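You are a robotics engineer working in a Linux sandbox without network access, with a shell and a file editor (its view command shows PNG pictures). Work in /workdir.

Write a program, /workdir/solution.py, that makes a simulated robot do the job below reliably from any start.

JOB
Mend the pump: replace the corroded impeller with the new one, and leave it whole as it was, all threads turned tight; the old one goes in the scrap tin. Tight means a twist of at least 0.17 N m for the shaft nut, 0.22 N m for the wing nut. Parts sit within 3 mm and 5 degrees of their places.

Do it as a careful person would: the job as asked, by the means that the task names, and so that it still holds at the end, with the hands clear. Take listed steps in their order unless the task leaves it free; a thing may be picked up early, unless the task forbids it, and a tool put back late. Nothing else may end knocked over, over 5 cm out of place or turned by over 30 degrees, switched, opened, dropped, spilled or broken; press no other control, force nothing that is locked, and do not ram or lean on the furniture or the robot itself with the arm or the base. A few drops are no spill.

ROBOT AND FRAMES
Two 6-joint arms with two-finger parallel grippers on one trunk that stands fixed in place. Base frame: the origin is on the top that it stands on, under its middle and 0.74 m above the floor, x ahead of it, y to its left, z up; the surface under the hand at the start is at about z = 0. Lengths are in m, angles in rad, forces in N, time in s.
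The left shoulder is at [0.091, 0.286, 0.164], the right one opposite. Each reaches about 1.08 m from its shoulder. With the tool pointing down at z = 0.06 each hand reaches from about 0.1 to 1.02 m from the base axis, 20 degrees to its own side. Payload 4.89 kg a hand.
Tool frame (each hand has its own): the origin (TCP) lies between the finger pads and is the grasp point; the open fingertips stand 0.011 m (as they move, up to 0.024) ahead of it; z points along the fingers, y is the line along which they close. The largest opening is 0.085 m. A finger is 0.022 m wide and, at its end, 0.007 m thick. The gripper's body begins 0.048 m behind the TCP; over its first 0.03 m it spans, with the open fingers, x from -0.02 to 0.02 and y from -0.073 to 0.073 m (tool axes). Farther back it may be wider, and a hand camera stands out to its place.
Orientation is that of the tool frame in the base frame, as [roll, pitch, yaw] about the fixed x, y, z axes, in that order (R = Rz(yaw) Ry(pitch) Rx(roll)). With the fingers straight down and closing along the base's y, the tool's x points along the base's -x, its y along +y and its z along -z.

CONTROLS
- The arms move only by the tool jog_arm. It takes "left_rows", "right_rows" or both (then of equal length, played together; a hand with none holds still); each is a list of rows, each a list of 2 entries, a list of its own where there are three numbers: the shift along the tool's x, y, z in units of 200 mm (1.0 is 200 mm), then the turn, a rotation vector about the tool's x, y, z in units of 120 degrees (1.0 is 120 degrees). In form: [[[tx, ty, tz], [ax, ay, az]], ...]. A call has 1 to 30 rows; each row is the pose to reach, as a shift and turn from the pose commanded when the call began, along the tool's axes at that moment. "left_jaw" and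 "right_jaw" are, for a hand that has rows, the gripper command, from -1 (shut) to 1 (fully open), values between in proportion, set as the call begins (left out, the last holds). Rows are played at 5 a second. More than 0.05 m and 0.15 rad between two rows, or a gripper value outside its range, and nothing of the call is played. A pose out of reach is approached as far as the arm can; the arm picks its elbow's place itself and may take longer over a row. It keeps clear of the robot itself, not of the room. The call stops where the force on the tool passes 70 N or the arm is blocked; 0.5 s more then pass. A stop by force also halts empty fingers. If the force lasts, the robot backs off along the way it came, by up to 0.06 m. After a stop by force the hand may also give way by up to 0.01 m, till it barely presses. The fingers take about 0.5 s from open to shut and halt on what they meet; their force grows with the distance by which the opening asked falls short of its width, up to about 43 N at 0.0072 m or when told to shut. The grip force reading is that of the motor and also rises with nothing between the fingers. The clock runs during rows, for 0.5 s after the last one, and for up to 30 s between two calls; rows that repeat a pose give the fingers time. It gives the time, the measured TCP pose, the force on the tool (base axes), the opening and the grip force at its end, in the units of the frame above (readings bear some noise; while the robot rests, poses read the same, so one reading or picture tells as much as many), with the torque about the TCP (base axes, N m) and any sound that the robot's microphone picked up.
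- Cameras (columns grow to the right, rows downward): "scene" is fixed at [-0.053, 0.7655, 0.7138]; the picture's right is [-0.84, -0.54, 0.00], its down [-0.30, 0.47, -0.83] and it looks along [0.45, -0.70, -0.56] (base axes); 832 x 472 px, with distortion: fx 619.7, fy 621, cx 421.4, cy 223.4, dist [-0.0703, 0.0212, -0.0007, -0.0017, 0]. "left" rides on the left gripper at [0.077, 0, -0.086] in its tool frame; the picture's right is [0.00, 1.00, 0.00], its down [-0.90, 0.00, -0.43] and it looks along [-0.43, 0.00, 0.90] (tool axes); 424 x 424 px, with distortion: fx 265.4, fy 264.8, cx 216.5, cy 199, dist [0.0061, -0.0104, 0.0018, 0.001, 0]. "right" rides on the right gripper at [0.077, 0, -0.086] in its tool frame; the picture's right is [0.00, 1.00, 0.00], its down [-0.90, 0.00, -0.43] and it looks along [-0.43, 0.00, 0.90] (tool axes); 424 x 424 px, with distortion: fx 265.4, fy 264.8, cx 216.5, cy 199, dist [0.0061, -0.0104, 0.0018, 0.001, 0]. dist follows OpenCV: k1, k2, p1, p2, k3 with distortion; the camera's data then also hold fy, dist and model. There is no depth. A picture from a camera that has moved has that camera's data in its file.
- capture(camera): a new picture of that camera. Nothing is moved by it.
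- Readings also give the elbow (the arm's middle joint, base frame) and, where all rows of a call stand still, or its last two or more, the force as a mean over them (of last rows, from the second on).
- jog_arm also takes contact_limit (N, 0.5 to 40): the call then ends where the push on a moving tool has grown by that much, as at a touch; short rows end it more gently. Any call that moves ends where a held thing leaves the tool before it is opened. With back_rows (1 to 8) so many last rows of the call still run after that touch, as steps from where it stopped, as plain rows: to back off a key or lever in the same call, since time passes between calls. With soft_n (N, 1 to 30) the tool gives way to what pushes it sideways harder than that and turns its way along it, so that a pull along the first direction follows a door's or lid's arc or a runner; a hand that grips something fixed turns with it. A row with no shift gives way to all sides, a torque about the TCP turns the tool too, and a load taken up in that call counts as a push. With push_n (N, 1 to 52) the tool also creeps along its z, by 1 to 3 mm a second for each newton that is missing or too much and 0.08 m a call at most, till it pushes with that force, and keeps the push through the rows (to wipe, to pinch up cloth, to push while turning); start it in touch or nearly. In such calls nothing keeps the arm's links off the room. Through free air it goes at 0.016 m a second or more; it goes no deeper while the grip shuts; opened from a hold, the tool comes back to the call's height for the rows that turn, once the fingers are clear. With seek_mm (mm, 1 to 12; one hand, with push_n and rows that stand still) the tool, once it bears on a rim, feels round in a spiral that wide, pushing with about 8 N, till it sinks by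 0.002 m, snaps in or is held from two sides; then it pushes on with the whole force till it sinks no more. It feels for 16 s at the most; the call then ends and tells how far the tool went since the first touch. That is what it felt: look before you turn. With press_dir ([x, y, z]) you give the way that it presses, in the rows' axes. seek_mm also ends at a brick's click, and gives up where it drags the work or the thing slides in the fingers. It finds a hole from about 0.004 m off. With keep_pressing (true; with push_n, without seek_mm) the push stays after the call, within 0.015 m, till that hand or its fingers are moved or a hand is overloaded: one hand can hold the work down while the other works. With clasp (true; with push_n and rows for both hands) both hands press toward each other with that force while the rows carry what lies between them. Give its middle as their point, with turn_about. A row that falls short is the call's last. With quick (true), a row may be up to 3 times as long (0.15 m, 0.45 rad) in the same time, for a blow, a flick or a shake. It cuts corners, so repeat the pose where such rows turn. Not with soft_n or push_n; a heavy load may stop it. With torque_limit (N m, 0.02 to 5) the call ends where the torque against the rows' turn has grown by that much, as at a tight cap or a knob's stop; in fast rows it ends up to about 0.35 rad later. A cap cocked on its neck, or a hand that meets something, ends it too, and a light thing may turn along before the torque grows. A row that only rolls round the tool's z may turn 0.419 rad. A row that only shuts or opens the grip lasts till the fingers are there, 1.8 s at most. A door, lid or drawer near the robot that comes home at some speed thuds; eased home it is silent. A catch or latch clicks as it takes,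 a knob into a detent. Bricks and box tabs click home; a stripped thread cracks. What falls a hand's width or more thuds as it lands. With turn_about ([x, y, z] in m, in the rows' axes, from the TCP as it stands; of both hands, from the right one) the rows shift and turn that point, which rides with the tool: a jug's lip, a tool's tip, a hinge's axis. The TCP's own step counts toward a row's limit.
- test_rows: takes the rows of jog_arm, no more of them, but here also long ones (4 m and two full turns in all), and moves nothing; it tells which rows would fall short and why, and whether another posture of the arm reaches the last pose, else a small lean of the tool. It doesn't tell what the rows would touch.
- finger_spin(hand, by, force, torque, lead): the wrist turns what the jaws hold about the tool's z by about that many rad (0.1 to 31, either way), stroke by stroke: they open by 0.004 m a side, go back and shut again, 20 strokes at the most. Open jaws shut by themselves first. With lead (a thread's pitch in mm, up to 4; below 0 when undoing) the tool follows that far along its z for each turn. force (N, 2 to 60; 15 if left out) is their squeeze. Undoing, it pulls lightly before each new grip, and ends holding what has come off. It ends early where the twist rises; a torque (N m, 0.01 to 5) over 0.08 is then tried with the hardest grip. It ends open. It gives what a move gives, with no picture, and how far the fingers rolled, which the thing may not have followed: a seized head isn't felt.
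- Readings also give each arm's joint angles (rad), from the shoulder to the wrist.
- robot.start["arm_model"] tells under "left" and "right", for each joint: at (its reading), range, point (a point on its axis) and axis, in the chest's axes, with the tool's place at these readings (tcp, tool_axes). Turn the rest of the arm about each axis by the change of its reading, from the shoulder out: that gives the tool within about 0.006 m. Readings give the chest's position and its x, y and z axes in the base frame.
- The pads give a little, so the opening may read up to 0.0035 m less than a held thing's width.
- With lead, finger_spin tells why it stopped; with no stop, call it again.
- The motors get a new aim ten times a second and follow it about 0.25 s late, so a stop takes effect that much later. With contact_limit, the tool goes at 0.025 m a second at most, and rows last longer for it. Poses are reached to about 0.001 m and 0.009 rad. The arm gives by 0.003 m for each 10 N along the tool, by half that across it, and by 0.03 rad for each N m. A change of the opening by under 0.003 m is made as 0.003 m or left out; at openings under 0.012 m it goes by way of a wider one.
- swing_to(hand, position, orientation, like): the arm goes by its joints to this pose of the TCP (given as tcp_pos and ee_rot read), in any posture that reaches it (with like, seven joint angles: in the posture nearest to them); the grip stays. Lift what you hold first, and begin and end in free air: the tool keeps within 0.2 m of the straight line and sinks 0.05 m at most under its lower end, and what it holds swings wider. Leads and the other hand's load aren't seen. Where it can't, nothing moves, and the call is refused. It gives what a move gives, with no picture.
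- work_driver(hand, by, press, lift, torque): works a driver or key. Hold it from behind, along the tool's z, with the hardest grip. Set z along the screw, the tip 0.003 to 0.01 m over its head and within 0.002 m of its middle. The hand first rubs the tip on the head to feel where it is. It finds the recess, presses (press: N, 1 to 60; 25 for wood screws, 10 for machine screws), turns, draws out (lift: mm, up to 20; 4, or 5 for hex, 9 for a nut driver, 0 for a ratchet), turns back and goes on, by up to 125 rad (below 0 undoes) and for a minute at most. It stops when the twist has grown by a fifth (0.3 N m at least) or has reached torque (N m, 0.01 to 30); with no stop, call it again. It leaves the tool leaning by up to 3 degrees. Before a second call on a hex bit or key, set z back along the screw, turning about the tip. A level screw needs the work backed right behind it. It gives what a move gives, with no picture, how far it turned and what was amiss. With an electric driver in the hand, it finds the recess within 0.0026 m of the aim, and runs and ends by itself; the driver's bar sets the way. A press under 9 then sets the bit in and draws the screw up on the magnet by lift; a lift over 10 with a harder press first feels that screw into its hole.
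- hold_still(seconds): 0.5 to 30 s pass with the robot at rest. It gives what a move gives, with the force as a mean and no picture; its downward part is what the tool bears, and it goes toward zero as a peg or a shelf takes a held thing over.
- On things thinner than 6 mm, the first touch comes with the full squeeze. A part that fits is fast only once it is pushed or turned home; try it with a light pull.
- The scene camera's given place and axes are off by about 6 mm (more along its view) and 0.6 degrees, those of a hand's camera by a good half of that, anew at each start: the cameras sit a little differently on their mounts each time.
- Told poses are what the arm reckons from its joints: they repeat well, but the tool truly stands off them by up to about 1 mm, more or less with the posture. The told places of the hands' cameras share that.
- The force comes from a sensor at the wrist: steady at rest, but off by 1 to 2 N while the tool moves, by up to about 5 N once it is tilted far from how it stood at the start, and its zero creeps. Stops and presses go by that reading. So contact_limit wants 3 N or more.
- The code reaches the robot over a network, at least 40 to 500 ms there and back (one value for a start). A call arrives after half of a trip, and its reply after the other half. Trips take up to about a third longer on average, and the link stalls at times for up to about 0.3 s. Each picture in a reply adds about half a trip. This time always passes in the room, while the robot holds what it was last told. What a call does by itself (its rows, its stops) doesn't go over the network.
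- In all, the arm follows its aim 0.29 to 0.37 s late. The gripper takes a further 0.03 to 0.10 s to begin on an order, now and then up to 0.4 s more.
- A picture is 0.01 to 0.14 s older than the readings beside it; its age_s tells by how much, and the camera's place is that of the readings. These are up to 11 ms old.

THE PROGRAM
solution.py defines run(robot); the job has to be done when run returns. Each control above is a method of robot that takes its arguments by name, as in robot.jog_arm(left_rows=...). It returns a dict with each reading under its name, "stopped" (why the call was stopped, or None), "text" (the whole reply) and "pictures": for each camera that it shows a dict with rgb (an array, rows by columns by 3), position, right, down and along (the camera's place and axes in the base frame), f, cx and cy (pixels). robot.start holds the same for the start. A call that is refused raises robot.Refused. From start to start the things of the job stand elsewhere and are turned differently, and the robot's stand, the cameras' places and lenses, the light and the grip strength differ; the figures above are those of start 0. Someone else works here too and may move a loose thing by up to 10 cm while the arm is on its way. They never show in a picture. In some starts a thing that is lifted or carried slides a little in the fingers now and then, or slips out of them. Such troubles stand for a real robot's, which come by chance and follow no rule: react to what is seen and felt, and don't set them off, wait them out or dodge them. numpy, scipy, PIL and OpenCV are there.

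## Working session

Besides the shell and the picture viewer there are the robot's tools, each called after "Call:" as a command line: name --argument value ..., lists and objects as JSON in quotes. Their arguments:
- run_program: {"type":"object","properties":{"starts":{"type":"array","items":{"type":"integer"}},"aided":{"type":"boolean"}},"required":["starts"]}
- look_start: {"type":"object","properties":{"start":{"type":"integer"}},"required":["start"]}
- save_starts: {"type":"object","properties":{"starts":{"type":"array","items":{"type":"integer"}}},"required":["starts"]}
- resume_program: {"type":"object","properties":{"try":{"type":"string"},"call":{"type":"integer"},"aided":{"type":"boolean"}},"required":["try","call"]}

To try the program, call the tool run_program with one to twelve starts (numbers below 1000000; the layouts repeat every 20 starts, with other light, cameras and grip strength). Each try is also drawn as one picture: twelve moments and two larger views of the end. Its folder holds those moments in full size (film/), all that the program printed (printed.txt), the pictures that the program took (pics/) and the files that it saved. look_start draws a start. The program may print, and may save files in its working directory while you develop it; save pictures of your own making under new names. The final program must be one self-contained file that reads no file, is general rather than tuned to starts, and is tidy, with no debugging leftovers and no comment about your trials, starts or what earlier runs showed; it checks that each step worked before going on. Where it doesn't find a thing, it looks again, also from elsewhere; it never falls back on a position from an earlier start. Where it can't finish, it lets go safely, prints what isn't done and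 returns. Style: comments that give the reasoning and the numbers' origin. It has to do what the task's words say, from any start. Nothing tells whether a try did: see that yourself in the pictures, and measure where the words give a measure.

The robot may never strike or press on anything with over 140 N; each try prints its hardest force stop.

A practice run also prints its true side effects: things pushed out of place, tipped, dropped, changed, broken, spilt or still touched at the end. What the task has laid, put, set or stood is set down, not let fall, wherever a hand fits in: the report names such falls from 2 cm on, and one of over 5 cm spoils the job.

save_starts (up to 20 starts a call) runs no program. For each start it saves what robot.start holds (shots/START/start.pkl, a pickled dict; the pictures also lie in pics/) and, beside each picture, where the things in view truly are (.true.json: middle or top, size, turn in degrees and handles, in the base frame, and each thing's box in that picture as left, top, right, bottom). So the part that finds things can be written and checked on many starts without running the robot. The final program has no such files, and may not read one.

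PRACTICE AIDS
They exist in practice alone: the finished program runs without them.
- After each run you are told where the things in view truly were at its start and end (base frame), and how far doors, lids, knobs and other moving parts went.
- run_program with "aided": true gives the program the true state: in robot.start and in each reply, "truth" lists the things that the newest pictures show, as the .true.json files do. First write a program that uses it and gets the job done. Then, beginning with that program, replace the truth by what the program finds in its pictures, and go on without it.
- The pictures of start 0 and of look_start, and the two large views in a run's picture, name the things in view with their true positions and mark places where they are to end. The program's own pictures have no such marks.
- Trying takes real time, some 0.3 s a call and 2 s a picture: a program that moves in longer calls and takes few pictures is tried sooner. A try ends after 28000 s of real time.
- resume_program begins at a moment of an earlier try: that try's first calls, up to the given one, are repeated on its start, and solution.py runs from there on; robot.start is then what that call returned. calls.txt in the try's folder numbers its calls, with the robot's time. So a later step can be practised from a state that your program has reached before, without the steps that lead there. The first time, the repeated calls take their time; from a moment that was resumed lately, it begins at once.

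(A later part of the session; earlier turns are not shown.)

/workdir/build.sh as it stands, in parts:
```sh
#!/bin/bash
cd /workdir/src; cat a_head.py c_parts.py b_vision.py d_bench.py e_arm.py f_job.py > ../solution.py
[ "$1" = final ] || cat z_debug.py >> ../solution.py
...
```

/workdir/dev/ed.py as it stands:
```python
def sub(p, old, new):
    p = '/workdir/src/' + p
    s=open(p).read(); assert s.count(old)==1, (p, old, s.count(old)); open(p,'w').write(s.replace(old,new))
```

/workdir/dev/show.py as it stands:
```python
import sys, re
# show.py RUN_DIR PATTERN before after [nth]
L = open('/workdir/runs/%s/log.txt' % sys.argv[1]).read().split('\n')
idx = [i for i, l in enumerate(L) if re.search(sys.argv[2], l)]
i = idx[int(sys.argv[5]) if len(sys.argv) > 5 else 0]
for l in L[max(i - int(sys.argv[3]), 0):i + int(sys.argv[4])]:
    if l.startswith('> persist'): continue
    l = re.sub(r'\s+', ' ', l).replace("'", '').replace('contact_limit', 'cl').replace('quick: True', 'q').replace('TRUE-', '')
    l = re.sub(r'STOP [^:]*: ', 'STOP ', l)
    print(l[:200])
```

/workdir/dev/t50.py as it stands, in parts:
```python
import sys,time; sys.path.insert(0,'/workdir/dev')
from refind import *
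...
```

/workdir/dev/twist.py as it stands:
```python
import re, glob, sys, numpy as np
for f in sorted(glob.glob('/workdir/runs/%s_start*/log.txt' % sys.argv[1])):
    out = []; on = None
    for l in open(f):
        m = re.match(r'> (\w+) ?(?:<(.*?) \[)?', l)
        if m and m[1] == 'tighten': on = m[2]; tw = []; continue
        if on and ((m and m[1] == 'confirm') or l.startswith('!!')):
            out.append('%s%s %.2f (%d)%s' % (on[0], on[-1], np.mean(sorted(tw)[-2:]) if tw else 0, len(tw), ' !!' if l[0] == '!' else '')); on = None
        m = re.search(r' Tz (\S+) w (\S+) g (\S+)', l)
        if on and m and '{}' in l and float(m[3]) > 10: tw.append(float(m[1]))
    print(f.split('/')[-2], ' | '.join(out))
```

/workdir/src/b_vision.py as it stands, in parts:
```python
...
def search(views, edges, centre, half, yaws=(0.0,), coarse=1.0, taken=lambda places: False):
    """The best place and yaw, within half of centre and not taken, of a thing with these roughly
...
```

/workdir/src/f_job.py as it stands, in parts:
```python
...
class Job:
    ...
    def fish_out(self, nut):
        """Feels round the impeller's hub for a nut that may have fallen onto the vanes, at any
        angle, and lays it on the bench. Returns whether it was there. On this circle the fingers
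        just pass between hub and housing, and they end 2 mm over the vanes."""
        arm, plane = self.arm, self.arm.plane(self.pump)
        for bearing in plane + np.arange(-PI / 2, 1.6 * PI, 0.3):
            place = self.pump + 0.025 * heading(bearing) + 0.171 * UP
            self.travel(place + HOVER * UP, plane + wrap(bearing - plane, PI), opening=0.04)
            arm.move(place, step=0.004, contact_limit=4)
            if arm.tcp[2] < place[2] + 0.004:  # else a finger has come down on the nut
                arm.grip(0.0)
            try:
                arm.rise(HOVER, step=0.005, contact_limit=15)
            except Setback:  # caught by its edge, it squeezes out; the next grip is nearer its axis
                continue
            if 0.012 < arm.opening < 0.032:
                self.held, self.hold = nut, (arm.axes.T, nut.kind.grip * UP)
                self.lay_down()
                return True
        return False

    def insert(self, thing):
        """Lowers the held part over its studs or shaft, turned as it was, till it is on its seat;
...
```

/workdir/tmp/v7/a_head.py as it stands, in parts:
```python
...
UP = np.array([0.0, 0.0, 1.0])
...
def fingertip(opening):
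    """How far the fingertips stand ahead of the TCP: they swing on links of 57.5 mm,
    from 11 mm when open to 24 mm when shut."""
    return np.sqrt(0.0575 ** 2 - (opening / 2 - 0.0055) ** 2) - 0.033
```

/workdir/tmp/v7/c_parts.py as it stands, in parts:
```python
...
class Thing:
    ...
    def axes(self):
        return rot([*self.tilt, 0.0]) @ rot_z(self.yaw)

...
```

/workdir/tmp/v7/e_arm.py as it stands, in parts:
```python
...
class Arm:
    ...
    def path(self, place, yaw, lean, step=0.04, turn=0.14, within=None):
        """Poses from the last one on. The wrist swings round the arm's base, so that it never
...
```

```bash
cd /workdir && grep -n "!!\|^> fish_out\|FOUND\|DROP\|LANDED\|CYCLE" runs/027_start7/log.txt | cut -c1-200 | head -24;  python dev/show.py 027_start7 "no level place" 24 12 0 | cut -c1-220; python dev/show.py 027_start8 "> centre" 0 22 0 | cut -c1-200; grep "^PUMP" runs/027*/log.txt
```

```text
315:DROP shaft nut from [0.274 0.14  0.234] rel [-0.017 -0.01 ]
319:LANDED [-0.023 -0.021  0.131] {'name': 'shaft nut', 'centre': [0.268, 0.129, 0.145], 'size': [0.025, 0.025, 0.016], 'yaw': -59.0, 'tilt': 155, 'foot_top_z': [0.131, 0.159]}
403:> fish_out <shaft nut [0.2743 0.1399 0.    ] -0.176>
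491:!! Setback: stopped in row 3 (left hand): the held thing left the tool; the commanded pose is now the measured one
492:CYCLE setback stopped in row 3 (left hand): the held thing left the tool; the commanded pose is now the measured one
577:> fish_out <shaft nut [0.2743 0.1399 0.    ] -0.176>
666:!! Setback: the shaft nut found no level place to rest
676:!! Setback: the shaft nut found no level place to rest
686:!! Setback: the shaft nut found no level place to rest
695:!! Setback: the shaft nut found no level place to rest
705:!! Setback: the shaft nut found no level place to rest
715:!! Setback: the shaft nut found no level place to rest
724:!! Setback: the shaft nut found no level place to rest
733:!! Setback: the shaft nut found no level place to rest
742:!! Setback: the shaft nut found no level place to rest
752:!! Setback: the shaft nut found no level place to rest
753:!! GiveUp: the shaft nut found no level place to rest
764:!! Setback: the shaft nut found no level place to rest
773:!! Setback: the shaft nut found no level place to rest
783:!! Setback: the shaft nut found no level place to rest
793:!! Setback: the shaft nut found no level place to rest
802:!! Setback: the shaft nut found no level place to rest
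#503 t=1043.5 l r14 {cl: 4} [0.272 0.1658 0.1752] y-0.695 F [ 0. -0.2 1.8] Tz 0.02 w 0.0399 g 0.2 STOP the force on the tool changed by as muc NUT z 0.136 yaw -59
#504 t=1046.6 l r12 {cl: 15} [0.2717 0.1662 0.2246] y-0.693 F [-0.2 -1. 0. ] Tz 0.01 w 0.0399 g 0.1 NUT z 0.136 yaw -59
#505 t=1047.9 l r3 {q, jaw: -0.06} [0.2687 0.1595 0.2262] y-0.393 F [ 0.2 -0.1 0.3] Tz 0.0 w 0.0399 g 0.1 NUT z 0.136 yaw -59
#506 t=1048.9 l r2 {} [0.2674 0.1594 0.2214] y-0.393 F [ 0.1 -0.5 0.7] Tz 0.03 w 0.0399 g 0.1 NUT z 0.136 yaw -59
#507 t=1052.3 l r14 {cl: 4} [0.2682 0.1591 0.1758] y-0.393 F [ 0. -0.7 1.8] Tz 0.02 w 0.0399 g 0.1 STOP the force on the tool changed by as muc NUT z 0.136 yaw -59
#508 t=1055.2 l r11 {cl: 15} [0.268 0.1592 0.2256] y-0.393 F [-0.2 -0.6 0.1] Tz 0.0 w 0.0399 g 0.2 NUT z 0.136 yaw -59
#509 t=1056.5 l r3 {q, jaw: -0.06} [0.2664 0.1525 0.2257] y-0.091 F [0.1 0. 0.6] Tz 0.01 w 0.0399 g 0.1 NUT z 0.136 yaw -59
#510 t=1057.5 l r2 {} [0.2662 0.1525 0.2212] y-0.093 F [ 0.1 -0.4 0.6] Tz 0.02 w 0.0399 g 0.0 NUT z 0.136 yaw -59
#511 t=1060.9 l r14 {cl: 4} [0.2663 0.1522 0.1755] y-0.093 F [-0.3 -0.2 1.4] Tz 0.01 w 0.0399 g 0.3 STOP the force on the tool changed by as muc NUT z 0.136 yaw -60
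#512 t=1063.7 l r11 {cl: 15} [0.2663 0.1523 0.2261] y-0.093 F [-0.1 -0.1 0.3] Tz -0.01 w 0.0399 g 0.1 NUT z 0.136 yaw -60
#513 t=1065.0 l r3 {q, jaw: -0.06} [0.2664 0.1448 0.2251] y0.213 F [-0.2 -0.1 0.5] Tz 0.0 w 0.0399 g 0.1 NUT z 0.136 yaw -60
#514 t=1066.1 l r2 {} [0.2669 0.1449 0.2212] y0.211 F [-0.1 -0.3 0.6] Tz 0.03 w 0.0399 g 0.1 NUT z 0.136 yaw -60
#515 t=1069.5 l r14 {cl: 4} [0.2674 0.1446 0.1752] y0.203 F [ 0.3 -1.1 1.6] Tz 0.03 w 0.0399 g 0.6 STOP the force on the tool changed by as muc NUT z 0.135 yaw -60
#516 t=1072.5 l r12 {cl: 15} [0.2669 0.1448 0.2245] y0.203 F [-0.1 -0.8 0.1] Tz 0.0 w 0.0399 g 0.1 NUT z 0.135 yaw -60
#517 t=1073.8 l r3 {q, jaw: -0.06} [0.2694 0.1376 0.226 ] y0.507 F [-0.4 -0.6 0.4] Tz 0.0 w 0.0399 g 0.1 NUT z 0.135 yaw -60
#518 t=1074.9 l r2 {} [0.2694 0.1378 0.2215] y0.507 F [ 0.2 -0.7 0.5] Tz 0.02 w 0.0399 g 0.1 NUT z 0.135 yaw -60
#519 t=1078.3 l r14 {cl: 4} [0.2695 0.1374 0.1716] y0.507 F [ 0.4 -0.5 0.9] Tz 0.02 w 0.0399 g 0.3 NUT z 0.132 yaw -60
#520 t=1079.8 l r3 {jaw: -1.0} [0.2705 0.1372 0.1749] y0.507 F [ 2.2 -2.1 7.9] Tz 0.03 w 0.016 g 44.7 NUT z 0.131 yaw -39
#521 t=1082.9 l r12 {cl: 15} [0.2688 0.1378 0.221 ] y0.507 F [-0.3 -0.2 -0.3] Tz 0.0 w 0.0151 g 44.9 NUT z 0.177 yaw -24
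> lay_down
#522 t=1087.4 l r19 {} [0.5992 0.5613 0.2204] y0.507 F [ 0.2 -0.4 -0.2] Tz 0.0 w 0.0151 g 45.0 IN-HAND [ 6.7 -1.3 44.4] tilt 101 yaw -53
#523 t=1089.0 l r5 {} [0.5996 0.5602 0.0758] y0.507 F [-0.3 -0.7 0.3] Tz 0.03 w 0.0151 g 45.0 IN-HAND [ 6.2 -1.5 44.8] tilt 101 yaw -53
> set_down [0.6 0.56 0.0265] 0.0000
#524 t=1091.5 l r9 {cl: 4} [0.6001 0.5604 0.0419] y0.507 F [ 0.3 -0.3 1.1] Tz 0.01 w 0.0151 g 45.0 STOP the force on the tool changed by as much IN-HAND [ 6.7 -1.4 43.9] tilt 101 yaw -53
!! Setback: the shaft nut found no level place to rest
> recover <shaft nut [0.2743 0.1399 0. ] -0.176>
#525 t=1094.5 l r12 {cl: 15} [0.6004 0.5607 0.0914] y0.507 F [-0.2 -0.4 -0.8] Tz 0.0 w 0.0151 g 44.6 IN-HAND [ 6.6 -0.6 44.4] tilt 101 yaw -53
> lay_down
= free_spot [0.18 0. 0. ]
#526 t=1096.7 l r7 {} [0.5997 0.5607 0.3124] y0.507 F [ 0.1 -0.3 -0.2] Tz 0.0 w 0.0151 g 44.0 IN-HAND [ 6. -1. 44.4] tilt 101 yaw -53
#527 t=1102.0 l r23 {} [0.1797 0.0001 0.3135] y1.028 F [ 0.1 -0.2 0.5] Tz 0.01 w 0.0151 g 44.3 IN-HAND [ 6.4 0.3 44.5] tilt 100 yaw -52
#528 t=1104.0 l r7 {} [ 0.1801 -0.0006 0.0771] y1.027 F [ 0. -0.4 0.6] Tz 0.0 w 0.0151 g 45.1 IN-HAND [ 5.2 0.7 44.1] tilt 101 yaw -54
> set_down [ 0.18 -0. 0.0265] 0.0000
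#529 t=1106.5 l r9 {cl: 4} [ 0.1803 -0.0012 0.042 ] y1.035 F [ 0.1 -0.4 1.7] Tz 0.04 w 0.0151 g 44.6 STOP the force on the tool changed by as much IN-HAND [ 5.9 0.2 44. ] tilt 100 yaw -49
!! Setback: the shaft nut found no level place to rest
> recover <shaft nut [0.2743 0.1399 0. ] -0.176>
> centre <new impeller [0.2898 0.1002 0.131 ] -1.479>
> hover_at_pump <new impeller [0.2898 0.1002 0.131 ] -1.479> -0.6033
#869 t=1784.0 l r2 {} [ 0.32 -0.0997 0.22 ] y-2.475 F [-0.6 -0.4 0.4] Tz -0.01 w 0.0851 g 0.0 NUT z 0.131 yaw 179
#870 t=1786.5 l r8 {q, jaw: -0.06} [0.2896 0.0998 0.2199] y-0.602 F [-0.1 -0.6 0.7] Tz 0.0 w 0.04 g 0.0 NUT z 0.131 yaw 179
#871 t=1786.5 capture m-c [-0.2 -0.4 -0.1]
SEE new impeller True pic 871 agree 0.79 [0.2896 0.1006 0.131 ] -1.582 moved [-0.2 0.4] err [-0.4 0.6 0. ] dyaw 0.3 tilt 0
> grasp <new impeller [0.2896 0.1006 0.131 ] -1.582> -0.6033
#872 t=1788.2 l r2 {} [0.2896 0.1007 0.2198] y-0.604 F [-0.3 -0.7 0.9] Tz 0.0 w 0.04 g 0.0 NUT z 0.131 yaw 179
#873 t=1791.5 l r12 {cl: 6} [0.2893 0.1004 0.1701] y-0.604 F [-0.4 -0.3 1. ] Tz 0.02 w 0.04 g 0.1 NUT z 0.131 yaw 179
#874 t=1793.2 l r3 {jaw: -1.0} [0.2893 0.1004 0.1702] y-0.604 F [-0.7 -0.3 1.6] Tz 0.01 w 0.0256 g 37.9 NUT z 0.131 yaw 179
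#875 t=1793.2 capture m-c [-0.3 -0.2 0.2]
SEE new impeller True pic 875 agree 0.70 [0.2896 0.1003 0.131 ] -1.536 moved [-0.1 -0.3] err [-0.4 0.3 0. ] dyaw 3.0 tilt 0
#876 t=1796.8 l r23 {torque_limit: 0.1} [0.2895 0.1 0.1702] y-0.451 F [-0.3 -0.1 1.4] Tz -0.02 w 0.0256 g 38.1 STOP the torque grew by the amount asked; th NUT z 0.131 yaw -173
#877 t=1801.3 l r23 {torque_limit: 0.1} [0.2896 0.1 0.1702] y-0.700 F [-0.3 0.6 1.3] Tz 0.08 w 0.0256 g 38.1 STOP the torque grew by the amount asked; th NUT z 0.131 yaw 173
#878 t=1802.6 l r2 {} [0.2895 0.1 0.1702] y-0.573 F [-0.5 -0.2 0.9] Tz -0.01 w 0.0256 g 37.9 NUT z 0.131 yaw -180
#879 t=1804.3 l r3 {jaw: -0.06} [0.2895 0.1 0.1702] y-0.573 F [-0.3 -0.2 0.8] Tz 0.01 w 0.04 g 0.1 NUT z 0.131 yaw -180
#880 t=1806.2 l r5 {} [0.2899 0.0998 0.2201] y-0.573 F [-0.4 0. 0.1] Tz 0.0 w 0.04 g 0.1 NUT z 0.131 yaw -180
> confirm <new impeller [0.2896 0.1003 0.131 ] -1.536>
#881 t=1806.2 capture m-c [ 0.3 -0.2 -0.1]
SEE new impeller True pic 881 agree 0.78 [0.2899 0.0999 0.131 ] -1.565 moved [-0.1 -0.2] err [-0.1 -0.1 0. ] dyaw 0.3 tilt 0
> pick_up <shaft nut [ 0.3205 -0.1019 0. ] -1.463>
#882 t=1809.0 l r7 {q, jaw: -0.09} [ 0.3203 -0.102 0.219 ] y-0.679 F [-0.7 0.4 0.9] Tz 0.01 w 0.04 g 0.0 
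runs/027_start10/log.txt:PUMP [0.2399 0.1498 0.    ] 0.0010 [  5.4  -0.6 -15.   -3.7  12.5   4.3  -0.1] agree 0.73
runs/027_start11/log.txt:PUMP [0.2401 0.1999 0.    ] -0.0019 [-0.2  3.6  6.2 -3.   0.2  0.  -2.3] agree 0.72
runs/027_start7/log.txt:PUMP [0.291 0.15  0.   ] 0.0007 [ 2.5 -2.6  5.8 -0.9  2.   1.1 -4.2] agree 0.72
runs/027_start8/log.txt:PUMP [0.2899 0.1001 0.    ] -0.0002 [-0.5 -1.  -4.2  5.6  3.   3.5 -0.4] agree 0.72
```

```bash
cd /workdir && python - <<'EOF'
import re,glob
out=[]
for f in sorted(glob.glob('runs/02[67]_start*/log.txt')):
    st=0; z=None
    for l in open(f):
        if l.startswith('> fish_out'): st=1
        elif st==1 and l.startswith('!!'): st=0
        elif st==1 and l.startswith('> set_down'): st=2
        elif st==2 and l.startswith('#'): z=float(re.search(r'\} \[(.*?)\]',l)[1].split()[2])
        elif st==2: out.append(round(z*1000,1)); st=0
print(sorted(out))
EOF
```

```text
[30.2, 30.4, 30.5, 30.5, 30.6, 30.8, 30.8, 30.9, 30.9, 30.9, 31.0, 31.0, 31.1, 32.5, 32.6, 32.8, 32.8, 32.9, 33.0, 33.1, 33.1, 33.7, 33.8, 34.0, 34.5, 34.7, 35.6, 35.6, 35.8, 35.8, 36.1, 36.1, 36.1, 36.3, 36.7, 36.8, 36.9, 38.5, 41.9, 42.1]
```

```bash
cd /workdir && cat > /tmp/e4.py <<'EOF'
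import sys; sys.path.insert(0,'/workdir/dev')
from ed import sub
sub('f_job.py','''            if 0.012 < arm.opening < 0.032:
                self.held, self.hold = nut, (arm.axes.T, nut.kind.grip * UP)
''','''            if 0.012 < arm.opening < 0.032:  # it hangs 6 to 18 mm out of the fingertips
                self.held, self.hold = nut, (arm.axes.T, (fingertip(arm.opening) + 0.011) * UP)
''')
EOF
python /tmp/e4.py && ./build.sh && awk 'length > 100 {print FILENAME": "FNR}' src/[a-f]*.py; mkdir -p tmp/v8 && cp src/*.py tmp/v8/; df -h /workdir | tail -1
```

```text
1657 ../solution.py
/dev/vda        252G   15G   67G  18% /
```

Call:
run_program --starts '[136,137,138,139,140,141,142,143,144,145,146,147]'

```text
start 136: the program ran to its end; ended at 1303 s after 624 calls; force stops 0; side effects: none; picture: runs/028_start136/film.png
truly, at the start (base frame, m): new impeller middle [0.308, -0.056, 0.013], turned -118.0 degrees; diffuser plate middle [0.29, 0.15, 0.162], turned -90.0 degrees; pump cover middle [0.304, 0.15, 0.181], turned -90.0 degrees; wing nut middle [0.364, 0.15, 0.174], turned -90.0 degrees; wing nut middle [0.253, 0.214, 0.174], turned -90.0 degrees; wing nut middle [0.253, 0.086, 0.174], turned -90.0 degrees; scrap tin top [0.28, -0.195, 0.004], turned -90.0 degrees; leaflet middle [0.501, 0.023, 0.133], turned -90.0 degrees
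truly, at the end (base frame, m): pump cover middle [0.305, 0.15, 0.181], turned -90.0 degrees; wing nut middle [0.364, 0.15, 0.174], turned -159.0 degrees; wing nut middle [0.253, 0.214, 0.174], turned 29.0 degrees; wing nut middle [0.253, 0.086, 0.174], turned 8.0 degrees; corroded impeller middle [0.28, -0.194, 0.017], turned -90.0 degrees; scrap tin top [0.28, -0.195, 0.004], turned -90.0 degrees; leaflet middle [0.501, 0.023, 0.133], turned -90.0 degrees
The pump is mended.
t 1302.6 calls 624

start 137: the program ran to its end; ended at 1532 s after 651 calls; force stops 0; side effects: none; picture: runs/028_start137/film.png
truly, at the start (base frame, m): new impeller middle [0.207, -0.032, 0.013], turned -124.0 degrees; diffuser plate middle [0.29, 0.15, 0.162], turned -90.0 degrees; pump cover middle [0.304, 0.15, 0.181], turned -90.0 degrees; shaft nut middle [0.29, 0.15, 0.165], turned -90.0 degrees; wing nut middle [0.364, 0.15, 0.174], turned -90.0 degrees; wing nut middle [0.253, 0.214, 0.174], turned -90.0 degrees; wing nut middle [0.253, 0.086, 0.174], turned -90.0 degrees; scrap tin top [0.28, -0.195, 0.004], turned -90.0 degrees; leaflet middle [0.56, -0.046, 0.133], turned -82.0 degrees
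truly, at the end (base frame, m): pump cover middle [0.304, 0.15, 0.181], turned -90.0 degrees; wing nut middle [0.364, 0.15, 0.174], turned -160.0 degrees; wing nut middle [0.253, 0.214, 0.174], turned 35.0 degrees; wing nut middle [0.253, 0.086, 0.174], turned 10.0 degrees; corroded impeller middle [0.279, -0.195, 0.017], turned -90.0 degrees; scrap tin top [0.28, -0.195, 0.004], turned -90.0 degrees; leaflet middle [0.56, -0.046, 0.133], turned -82.0 degrees
The pump is mended.
t 1532.3 calls 651

start 138: the program ran to its end; ended at 1337 s after 649 calls; force stops 0; side effects: none; picture: runs/028_start138/film.png
truly, at the start (base frame, m): new impeller middle [0.112, 0.091, 0.013], turned 161.0 degrees; pump cover middle [0.304, 0.15, 0.181], turned -90.0 degrees; shaft nut middle [0.29, 0.15, 0.165], turned -90.0 degrees; wing nut middle [0.364, 0.15, 0.174], turned -90.0 degrees; wing nut middle [0.253, 0.214, 0.174], turned -90.0 degrees; wing nut middle [0.253, 0.086, 0.174], turned -90.0 degrees; scrap tin top [0.28, -0.195, 0.004], turned -90.0 degrees; leaflet middle [0.533, 0.03, 0.133], turned -92.0 degrees
truly, at the end (base frame, m): pump cover middle [0.304, 0.15, 0.181], turned -90.0 degrees; wing nut middle [0.253, 0.214, 0.174], turned -151.0 degrees; wing nut middle [0.253, 0.086, 0.174], turned -158.0 degrees; corroded impeller middle [0.283, -0.195, 0.017], turned -90.0 degrees; scrap tin top [0.28, -0.195, 0.004], turned -90.0 degrees; leaflet middle [0.533, 0.03, 0.133], turned -92.0 degrees
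The pump is mended.
t 1337.0 calls 649

start 139: the program ran to its end; ended at 1497 s after 584 calls; force stops 0; side effects: none; picture: runs/028_start139/film.png
truly, at the start (base frame, m): new impeller middle [0.126, -0.012, 0.013], turned 150.0 degrees; pump cover middle [0.204, 0.15, 0.181], turned -90.0 degrees; shaft nut middle [0.19, 0.15, 0.165], turned -90.0 degrees; wing nut middle [0.264, 0.15, 0.174], turned -90.0 degrees; wing nut middle [0.153, 0.214, 0.174], turned -90.0 degrees; wing nut middle [0.153, 0.086, 0.174], turned -90.0 degrees; scrap tin top [0.18, -0.195, 0.004], turned -90.0 degrees; leaflet middle [0.463, -0.124, 0.133], turned -82.0 degrees
truly, at the end (base frame, m): diffuser plate middle [0.19, 0.15, 0.162], turned -90.0 degrees; pump cover middle [0.205, 0.15, 0.181], turned -90.0 degrees; shaft nut middle [0.19, 0.15, 0.165], turned -161.0 degrees; wing nut middle [0.264, 0.15, 0.174], turned 13.0 degrees; wing nut middle [0.153, 0.214, 0.174], turned 18.0 degrees; wing nut middle [0.153, 0.086, 0.174], turned 179.0 degrees; corroded impeller middle [0.18, -0.194, 0.017], turned -120.0 degrees; scrap tin top [0.18, -0.195, 0.004], turned -90.0 degrees
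The pump is mended.
t 1496.5 calls 584

start 140: the program ran to its end; ended at 1305 s after 603 calls; force stops 0; side effects: none; picture: runs/028_start140/film.png
truly, at the start (base frame, m): new impeller middle [0.264, -0.03, 0.013], turned 110.0 degrees; diffuser plate middle [0.29, 0.15, 0.162], turned -90.0 degrees; pump cover middle [0.304, 0.15, 0.181], turned -90.0 degrees; shaft nut middle [0.29, 0.15, 0.165], turned -90.0 degrees; wing nut middle [0.364, 0.15, 0.174], turned -90.0 degrees; wing nut middle [0.253, 0.214, 0.174], turned -90.0 degrees; wing nut middle [0.253, 0.086, 0.174], turned -90.0 degrees; scrap tin top [0.28, -0.195, 0.004], turned -90.0 degrees; leaflet middle [0.531, -0.176, 0.133], turned -106.0 degrees; scrap tin middle [0.28, -0.195, 0.015], turned -90.0 degrees
truly, at the end (base frame, m): pump cover middle [0.304, 0.15, 0.181], turned -90.0 degrees; shaft nut middle [0.29, 0.15, 0.165], turned 180.0 degrees; wing nut middle [0.364, 0.15, 0.174], turned -165.0 degrees; wing nut middle [0.253, 0.214, 0.174], turned 35.0 degrees; wing nut middle [0.253, 0.086, 0.174], turned 9.0 degrees; corroded impeller middle [0.279, -0.194, 0.017], turned -90.0 degrees; scrap tin top [0.28, -0.195, 0.004], turned -90.0 degrees
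The pump is mended.
t 1304.8 calls 603

start 141: the program ran to its end; ended at 1341 s after 586 calls; force stops 0; side effects: none; picture: runs/028_start141/film.png
truly, at the start (base frame, m): new impeller middle [0.191, -0.122, 0.013], turned 19.0 degrees; diffuser plate middle [0.24, 0.05, 0.162], turned -90.0 degrees; pump cover middle [0.254, 0.05, 0.181], turned -90.0 degrees; shaft nut middle [0.24, 0.05, 0.165], turned -90.0 degrees; wing nut middle [0.314, 0.05, 0.174], turned -90.0 degrees; wing nut middle [0.203, 0.114, 0.174], turned -90.0 degrees; wing nut middle [0.203, -0.014, 0.174], turned -90.0 degrees; scrap tin top [0.23, -0.295, 0.004], turned -90.0 degrees; leaflet middle [0.452, -0.285, 0.133], turned -79.0 degrees
truly, at the end (base frame, m): diffuser plate middle [0.24, 0.05, 0.162], turned -90.0 degrees; pump cover middle [0.255, 0.05, 0.181], turned -90.0 degrees; wing nut middle [0.314, 0.05, 0.174], turned -177.0 degrees; wing nut middle [0.203, 0.114, 0.174], turned 6.0 degrees; wing nut middle [0.203, -0.014, 0.174], turned -3.0 degrees; corroded impeller middle [0.23, -0.294, 0.017], turned -135.0 degrees; scrap tin top [0.23, -0.295, 0.004], turned -90.0 degrees
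The pump is mended.
t 1340.8 calls 586

start 142: the program ran to its end; ended at 1280 s after 626 calls; force stops 0; side effects: none; picture: runs/028_start142/film.png
truly, at the start (base frame, m): new impeller middle [0.203, 0.095, 0.013], turned 154.0 degrees; diffuser plate middle [0.34, 0.1, 0.162], turned -90.0 degrees; pump cover middle [0.354, 0.1, 0.181], turned -90.0 degrees; shaft nut middle [0.34, 0.1, 0.165], turned -90.0 degrees; wing nut middle [0.414, 0.1, 0.174], turned -90.0 degrees; wing nut middle [0.303, 0.164, 0.174], turned -90.0 degrees; wing nut middle [0.303, 0.036, 0.174], turned -90.0 degrees; scrap tin top [0.227, -0.069, 0.004], turned -75.0 degrees; leaflet middle [0.59, -0.11, 0.133], turned -89.0 degrees
truly, at the end (base frame, m): pump cover middle [0.355, 0.1, 0.181], turned -90.0 degrees; shaft nut middle [0.34, 0.1, 0.165], turned -174.0 degrees; wing nut middle [0.414, 0.1, 0.174], turned -164.0 degrees; wing nut middle [0.303, 0.164, 0.174], turned 26.0 degrees; wing nut middle [0.303, 0.036, 0.174], turned -167.0 degrees; corroded impeller middle [0.226, -0.069, 0.017], turned -44.0 degrees; scrap tin top [0.227, -0.069, 0.004], turned -75.0 degrees; scrap tin middle [0.227, -0.069, 0.015], turned -75.0 degrees; leaflet middle [0.59, -0.11, 0.133], turned -89.0 degrees
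The pump is mended.
t 1279.9 calls 626

start 143: the program ran to its end; ended at 1369 s after 580 calls; force stops 0; side effects: none; picture: runs/028_start143/film.png
truly, at the start (base frame, m): new impeller middle [0.137, -0.023, 0.013], turned 155.0 degrees; diffuser plate middle [0.29, 0.15, 0.162], turned -90.0 degrees; pump cover middle [0.304, 0.15, 0.181], turned -90.0 degrees; shaft nut middle [0.29, 0.15, 0.165], turned -90.0 degrees; wing nut middle [0.364, 0.15, 0.174], turned -90.0 degrees; wing nut middle [0.253, 0.214, 0.174], turned -90.0 degrees; wing nut middle [0.253, 0.086, 0.174], turned -90.0 degrees; scrap tin top [0.28, -0.195, 0.004], turned -90.0 degrees; leaflet middle [0.586, -0.143, 0.133], turned -95.0 degrees
truly, at the end (base frame, m): pump cover middle [0.305, 0.149, 0.181], turned -90.0 degrees; wing nut middle [0.364, 0.15, 0.174], turned -161.0 degrees; wing nut middle [0.253, 0.214, 0.174], turned 36.0 degrees; wing nut middle [0.253, 0.086, 0.174], turned -170.0 degrees; corroded impeller middle [0.28, -0.195, 0.017], turned -86.0 degrees; scrap tin top [0.28, -0.195, 0.004], turned -90.0 degrees
The pump is mended.
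t 1368.7 calls 580

start 144: the program ran to its end; ended at 1282 s after 581 calls; force stops 0; side effects: none; picture: runs/028_start144/film.png
truly, at the start (base frame, m): new impeller middle [0.392, 0.001, 0.013], turned -99.0 degrees; diffuser plate middle [0.34, 0.15, 0.162], turned -90.0 degrees; pump cover middle [0.354, 0.15, 0.181], turned -90.0 degrees; shaft nut middle [0.34, 0.15, 0.165], turned -90.0 degrees; wing nut middle [0.414, 0.15, 0.174], turned -90.0 degrees; wing nut middle [0.303, 0.214, 0.174], turned -90.0 degrees; wing nut middle [0.303, 0.086, 0.174], turned -90.0 degrees; scrap tin top [0.33, -0.195, 0.004], turned -90.0 degrees; leaflet middle [0.592, -0.18, 0.133], turned -97.0 degrees
truly, at the end (base frame, m): diffuser plate middle [0.34, 0.15, 0.162], turned -90.0 degrees; pump cover middle [0.355, 0.15, 0.181], turned -90.0 degrees; shaft nut middle [0.34, 0.15, 0.165], turned 179.0 degrees; wing nut middle [0.414, 0.15, 0.174], turned -156.0 degrees; wing nut middle [0.303, 0.214, 0.174], turned 36.0 degrees; wing nut middle [0.303, 0.086, 0.174], turned -163.0 degrees; corroded impeller middle [0.33, -0.196, 0.017], turned -90.0 degrees; scrap tin top [0.33, -0.195, 0.004], turned -90.0 degrees
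The pump is mended.
t 1282.3 calls 581

start 145: the program ran to its end; ended at 1387 s after 692 calls; force stops 0; side effects: none; picture: runs/028_start145/film.png
truly, at the start (base frame, m): new impeller middle [0.203, 0.252, 0.013], turned -41.0 degrees; diffuser plate middle [0.24, 0.1, 0.162], turned -90.0 degrees; pump cover middle [0.254, 0.1, 0.181], turned -90.0 degrees; shaft nut middle [0.24, 0.1, 0.165], turned -90.0 degrees; wing nut middle [0.314, 0.1, 0.174], turned -90.0 degrees; wing nut middle [0.203, 0.164, 0.174], turned -90.0 degrees; wing nut middle [0.203, 0.036, 0.174], turned -90.0 degrees; scrap tin top [0.289, -0.088, 0.004], turned -35.0 degrees; leaflet middle [0.504, -0.193, 0.133], turned -87.0 degrees
truly, at the end (base frame, m): diffuser plate middle [0.241, 0.1, 0.162], turned -90.0 degrees; pump cover middle [0.255, 0.1, 0.181], turned -90.0 degrees; shaft nut middle [0.24, 0.1, 0.165], turned 136.0 degrees; wing nut middle [0.314, 0.1, 0.174], turned -178.0 degrees; wing nut middle [0.203, 0.164, 0.174], turned 19.0 degrees; wing nut middle [0.203, 0.036, 0.174], turned 0.0 degrees; corroded impeller middle [0.289, -0.089, 0.017], turned 30.0 degrees; scrap tin top [0.289, -0.088, 0.004], turned -35.0 degrees; scrap tin middle [0.289, -0.088, 0.015], turned -35.0 degrees
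The pump is mended.
t 1387.3 calls 692

start 146: the program ran to its end; ended at 1292 s after 606 calls; force stops 0; side effects: none; picture: runs/028_start146/film.png
truly, at the start (base frame, m): new impeller middle [0.316, -0.064, 0.013], turned 142.0 degrees; diffuser plate middle [0.29, 0.1, 0.162], turned -90.0 degrees; pump cover middle [0.304, 0.1, 0.181], turned -90.0 degrees; shaft nut middle [0.29, 0.1, 0.165], turned -90.0 degrees; wing nut middle [0.364, 0.1, 0.174], turned -90.0 degrees; wing nut middle [0.253, 0.164, 0.174], turned -90.0 degrees; wing nut middle [0.253, 0.036, 0.174], turned -90.0 degrees; scrap tin top [0.28, -0.245, 0.004], turned -90.0 degrees; leaflet middle [0.544, -0.056, 0.133], turned -101.0 degrees
truly, at the end (base frame, m): pump cover middle [0.304, 0.1, 0.181], turned -90.0 degrees; shaft nut middle [0.29, 0.1, 0.165], turned 176.0 degrees; wing nut middle [0.364, 0.1, 0.174], turned -170.0 degrees; wing nut middle [0.253, 0.164, 0.174], turned 21.0 degrees; wing nut middle [0.253, 0.036, 0.174], turned 7.0 degrees; corroded impeller middle [0.28, -0.244, 0.017], turned -90.0 degrees; scrap tin top [0.28, -0.245, 0.004], turned -90.0 degrees; leaflet middle [0.544, -0.056, 0.133], turned -101.0 degrees
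The pump is mended.
t 1292.2 calls 606

start 147: the program ran to its end; ended at 1331 s after 601 calls; force stops 0; side effects: none; picture: runs/028_start147/film.png
truly, at the start (base frame, m): new impeller middle [0.34, 0.016, 0.013], turned 142.0 degrees; diffuser plate middle [0.29, 0.15, 0.162], turned -90.0 degrees; pump cover middle [0.304, 0.15, 0.181], turned -90.0 degrees; wing nut middle [0.364, 0.15, 0.174], turned -90.0 degrees; wing nut middle [0.253, 0.214, 0.174], turned -90.0 degrees; wing nut middle [0.253, 0.086, 0.174], turned -90.0 degrees; scrap tin top [0.225, -0.144, 0.004], turned -83.0 degrees; leaflet middle [0.545, -0.054, 0.133], turned -79.0 degrees
truly, at the end (base frame, m): pump cover middle [0.305, 0.15, 0.181], turned -90.0 degrees; wing nut middle [0.364, 0.15, 0.174], turned -160.0 degrees; wing nut middle [0.253, 0.214, 0.174], turned 29.0 degrees; wing nut middle [0.253, 0.086, 0.174], turned 12.0 degrees; corroded impeller middle [0.226, -0.144, 0.017], turned -90.0 degrees; scrap tin top [0.225, -0.144, 0.004], turned -83.0 degrees; scrap tin middle [0.225, -0.144, 0.015], turned -83.0 degrees; leaflet middle [0.545, -0.054, 0.133], turned -79.0 degrees
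The pump is mended.
t 1331.0 calls 601
```

```bash
cd /workdir && python dev/twist.py 028; grep -H "!!" runs/028*/log.txt | cut -c1-150; grep -h "^PUMP" runs/028*/log.txt | cut -c1-110; ls runs/028_start138 runs/028_start138/film | grep -v pkl | tr '\n' ' '; python - <<'EOF'
import re,glob,numpy as np
for f in sorted(glob.glob('/workdir/runs/028*/log.txt')):
    y=[(float(re.search(r' y(\S+)',l)[1]),'STOP' in l) for l in open(f) if "'torque_limit': 0.1}" in l]
    print(f[19:27], ' '.join('%.1f°%s'%(np.degrees(y[k][0]-y[k+1][0]), '' if y[k][1] and y[k+1][1] else ' NOSTOP') for k in range(0,len(y),2)))
EOF
```

```text
028_start136 st 0.31 (15) | w1 0.73 (10) | w2 0.78 (24) | w3 0.78 (22)
028_start137 st 0.41 (15) | w1 0.76 (11) | w2 0.73 (22) | w3 0.68 (20)
028_start138 st 0.37 (16) | w1 0.67 (11) | w2 0.77 (24) | w3 0.69 (21)
028_start139 st 0.39 (15) | w1 0.80 (11) | w2 0.77 (25) | w3 0.73 (21)
028_start140 st 0.42 (16) | w1 0.67 (11) | w2 0.78 (27) | w3 0.81 (24)
028_start141 st 0.35 (17) | w1 0.80 (11) | w2 0.85 (25) | w3 0.66 (20)
028_start142 st 0.46 (9) | w1 0.78 (11) | w2 0.76 (23) | w3 0.68 (20)
028_start143 st 0.41 (17) | w1 0.78 (11) | w2 0.68 (22) | w3 0.72 (21)
028_start144 st 0.41 (15) | w1 0.77 (11) | w2 0.77 (23) | w3 0.66 (20)
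028_start145 st 0.38 (16) | w1 0.76 (11) | w2 0.76 (23) | w3 0.70 (21)
028_start146 st 0.44 (15) | w1 0.74 (12) | w2 0.94 (26) | w3 0.78 (22)
028_start147 st 0.37 (15) | w1 0.77 (11) | w2 0.71 (26) | w3 0.73 (21)
runs/028_start136/log.txt:!! Setback: the fingers did not close on the diffuser plate
runs/028_start136/log.txt:!! Setback: the diffuser plate is not held square
runs/028_start137/log.txt:!! Setback: stopped in row 13 (left hand): the held thing left the tool; the commanded pose is now the measured one
runs/028_start137/log.txt:!! Setback: the shaft nut is not held square
runs/028_start138/log.txt:!! Setback: the cover has slid in the fingers
runs/028_start138/log.txt:!! Setback: the wing nut 1 has slid in the fingers
runs/028_start138/log.txt:!! Setback: stopped in row 4 (left hand): the held thing left the tool; the commanded pose is now the measured one
runs/028_start142/log.txt:!! Setback: the wing nut 1 has slid in the fingers
runs/028_start142/log.txt:!! Setback: stopped in row 6 (left hand): the held thing left the tool; the commanded pose is now the measured one
runs/028_start145/log.txt:!! Setback: the new impeller is not held square
runs/028_start145/log.txt:!! Setback: stopped in row 12 (left hand): the held thing left the tool; the commanded pose is now the measured one
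runs/028_start145/log.txt:!! Setback: the new impeller has slid in the fingers
runs/028_start145/log.txt:!! Setback: the new impeller has slid in the fingers
runs/028_start145/log.txt:!! Setback: stopped in row 3 (left hand): the held thing left the tool; the commanded pose is now the measured one
runs/028_start147/log.txt:!! Setback: the new impeller is not held square
PUMP [0.2898 0.1501 0.    ] 0.0004 [-6.   3.1 -7.3  1.8  4.4  2.   1.7] agree 0.70
PUMP [0.2901 0.1506 0.    ] 0.0017 [-2.8  0.7 -0.1  3.4  1.4 -1.7  2.7] agree 0.73
PUMP [0.2898 0.15   0.    ] 0.0002 [-5.8  0.7  4.9 -1.2  4.  -0.3 -2. ] agree 0.70
PUMP [0.19 0.15 0.  ] 0.0001 [ 2.5 -2.8 -9.  -0.4  1.5  0.8 -0.6] agree 0.69
PUMP [0.2899 0.1499 0.    ] -0.0006 [ 0.9 -1.1  3.1 -2.5  1.1  2.9  1.7] agree 0.71
PUMP [0.2396 0.0502 0.    ] -0.0020 [-1.8  0.7  3.3 -7.1 -2.6  7.  -1.4] agree 0.72
PUMP [0.34 0.1  0.  ] -0.0003 [ 2.2 -1.1 -1.8 -3.5  2.1 -2.8  1.1] agree 0.69
PUMP [0.2903 0.1496 0.    ] -0.0000 [ 2.3 -2.4  8.5  1.4  5.7  0.  -2.8] agree 0.71
PUMP [0.3401 0.1497 0.    ] -0.0003 [-2.1 -2.   0.1 -1.1 -2.4  1.6 -3.7] agree 0.73
PUMP [0.2399 0.1    0.    ] 0.0010 [ 3.4 -3.1  1.5 -6.7 -0.1  2.  -0.4] agree 0.72
PUMP [0.2896 0.1    0.    ] -0.0000 [-0.2 -1.7  3.6  3.1 -1.4  7.8 -0.8] agree 0.72
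PUMP [0.2904 0.1498 0.    ] -0.0005 [ 1.1 -2.1 -4.9  1.7 -6.8  4.  -1.1] agree 0.67
runs/028_start138: calls.txt film film.png log.txt pics printed.txt solution.py  runs/028_start138/film: 00_0s.png 01_36s.png 02_90s.png 03_131s.png 04_216s.png 05_307s.png 06_477s.png 07_656s.png 08_811s.png 09_948s.png 10_1170s.png 11_1337s.png tart136/ 14.7°
tart137/ 14.7° 14.5°
tart138/ 14.4°
tart139/ 13.7°
tart140/ 14.3°
tart141/ 14.5°
tart142/ 14.3°
tart143/ 14.2°
tart144/ 14.5°
tart145/ 14.2°
tart146/ 13.9°
tart147/ 14.4°
```

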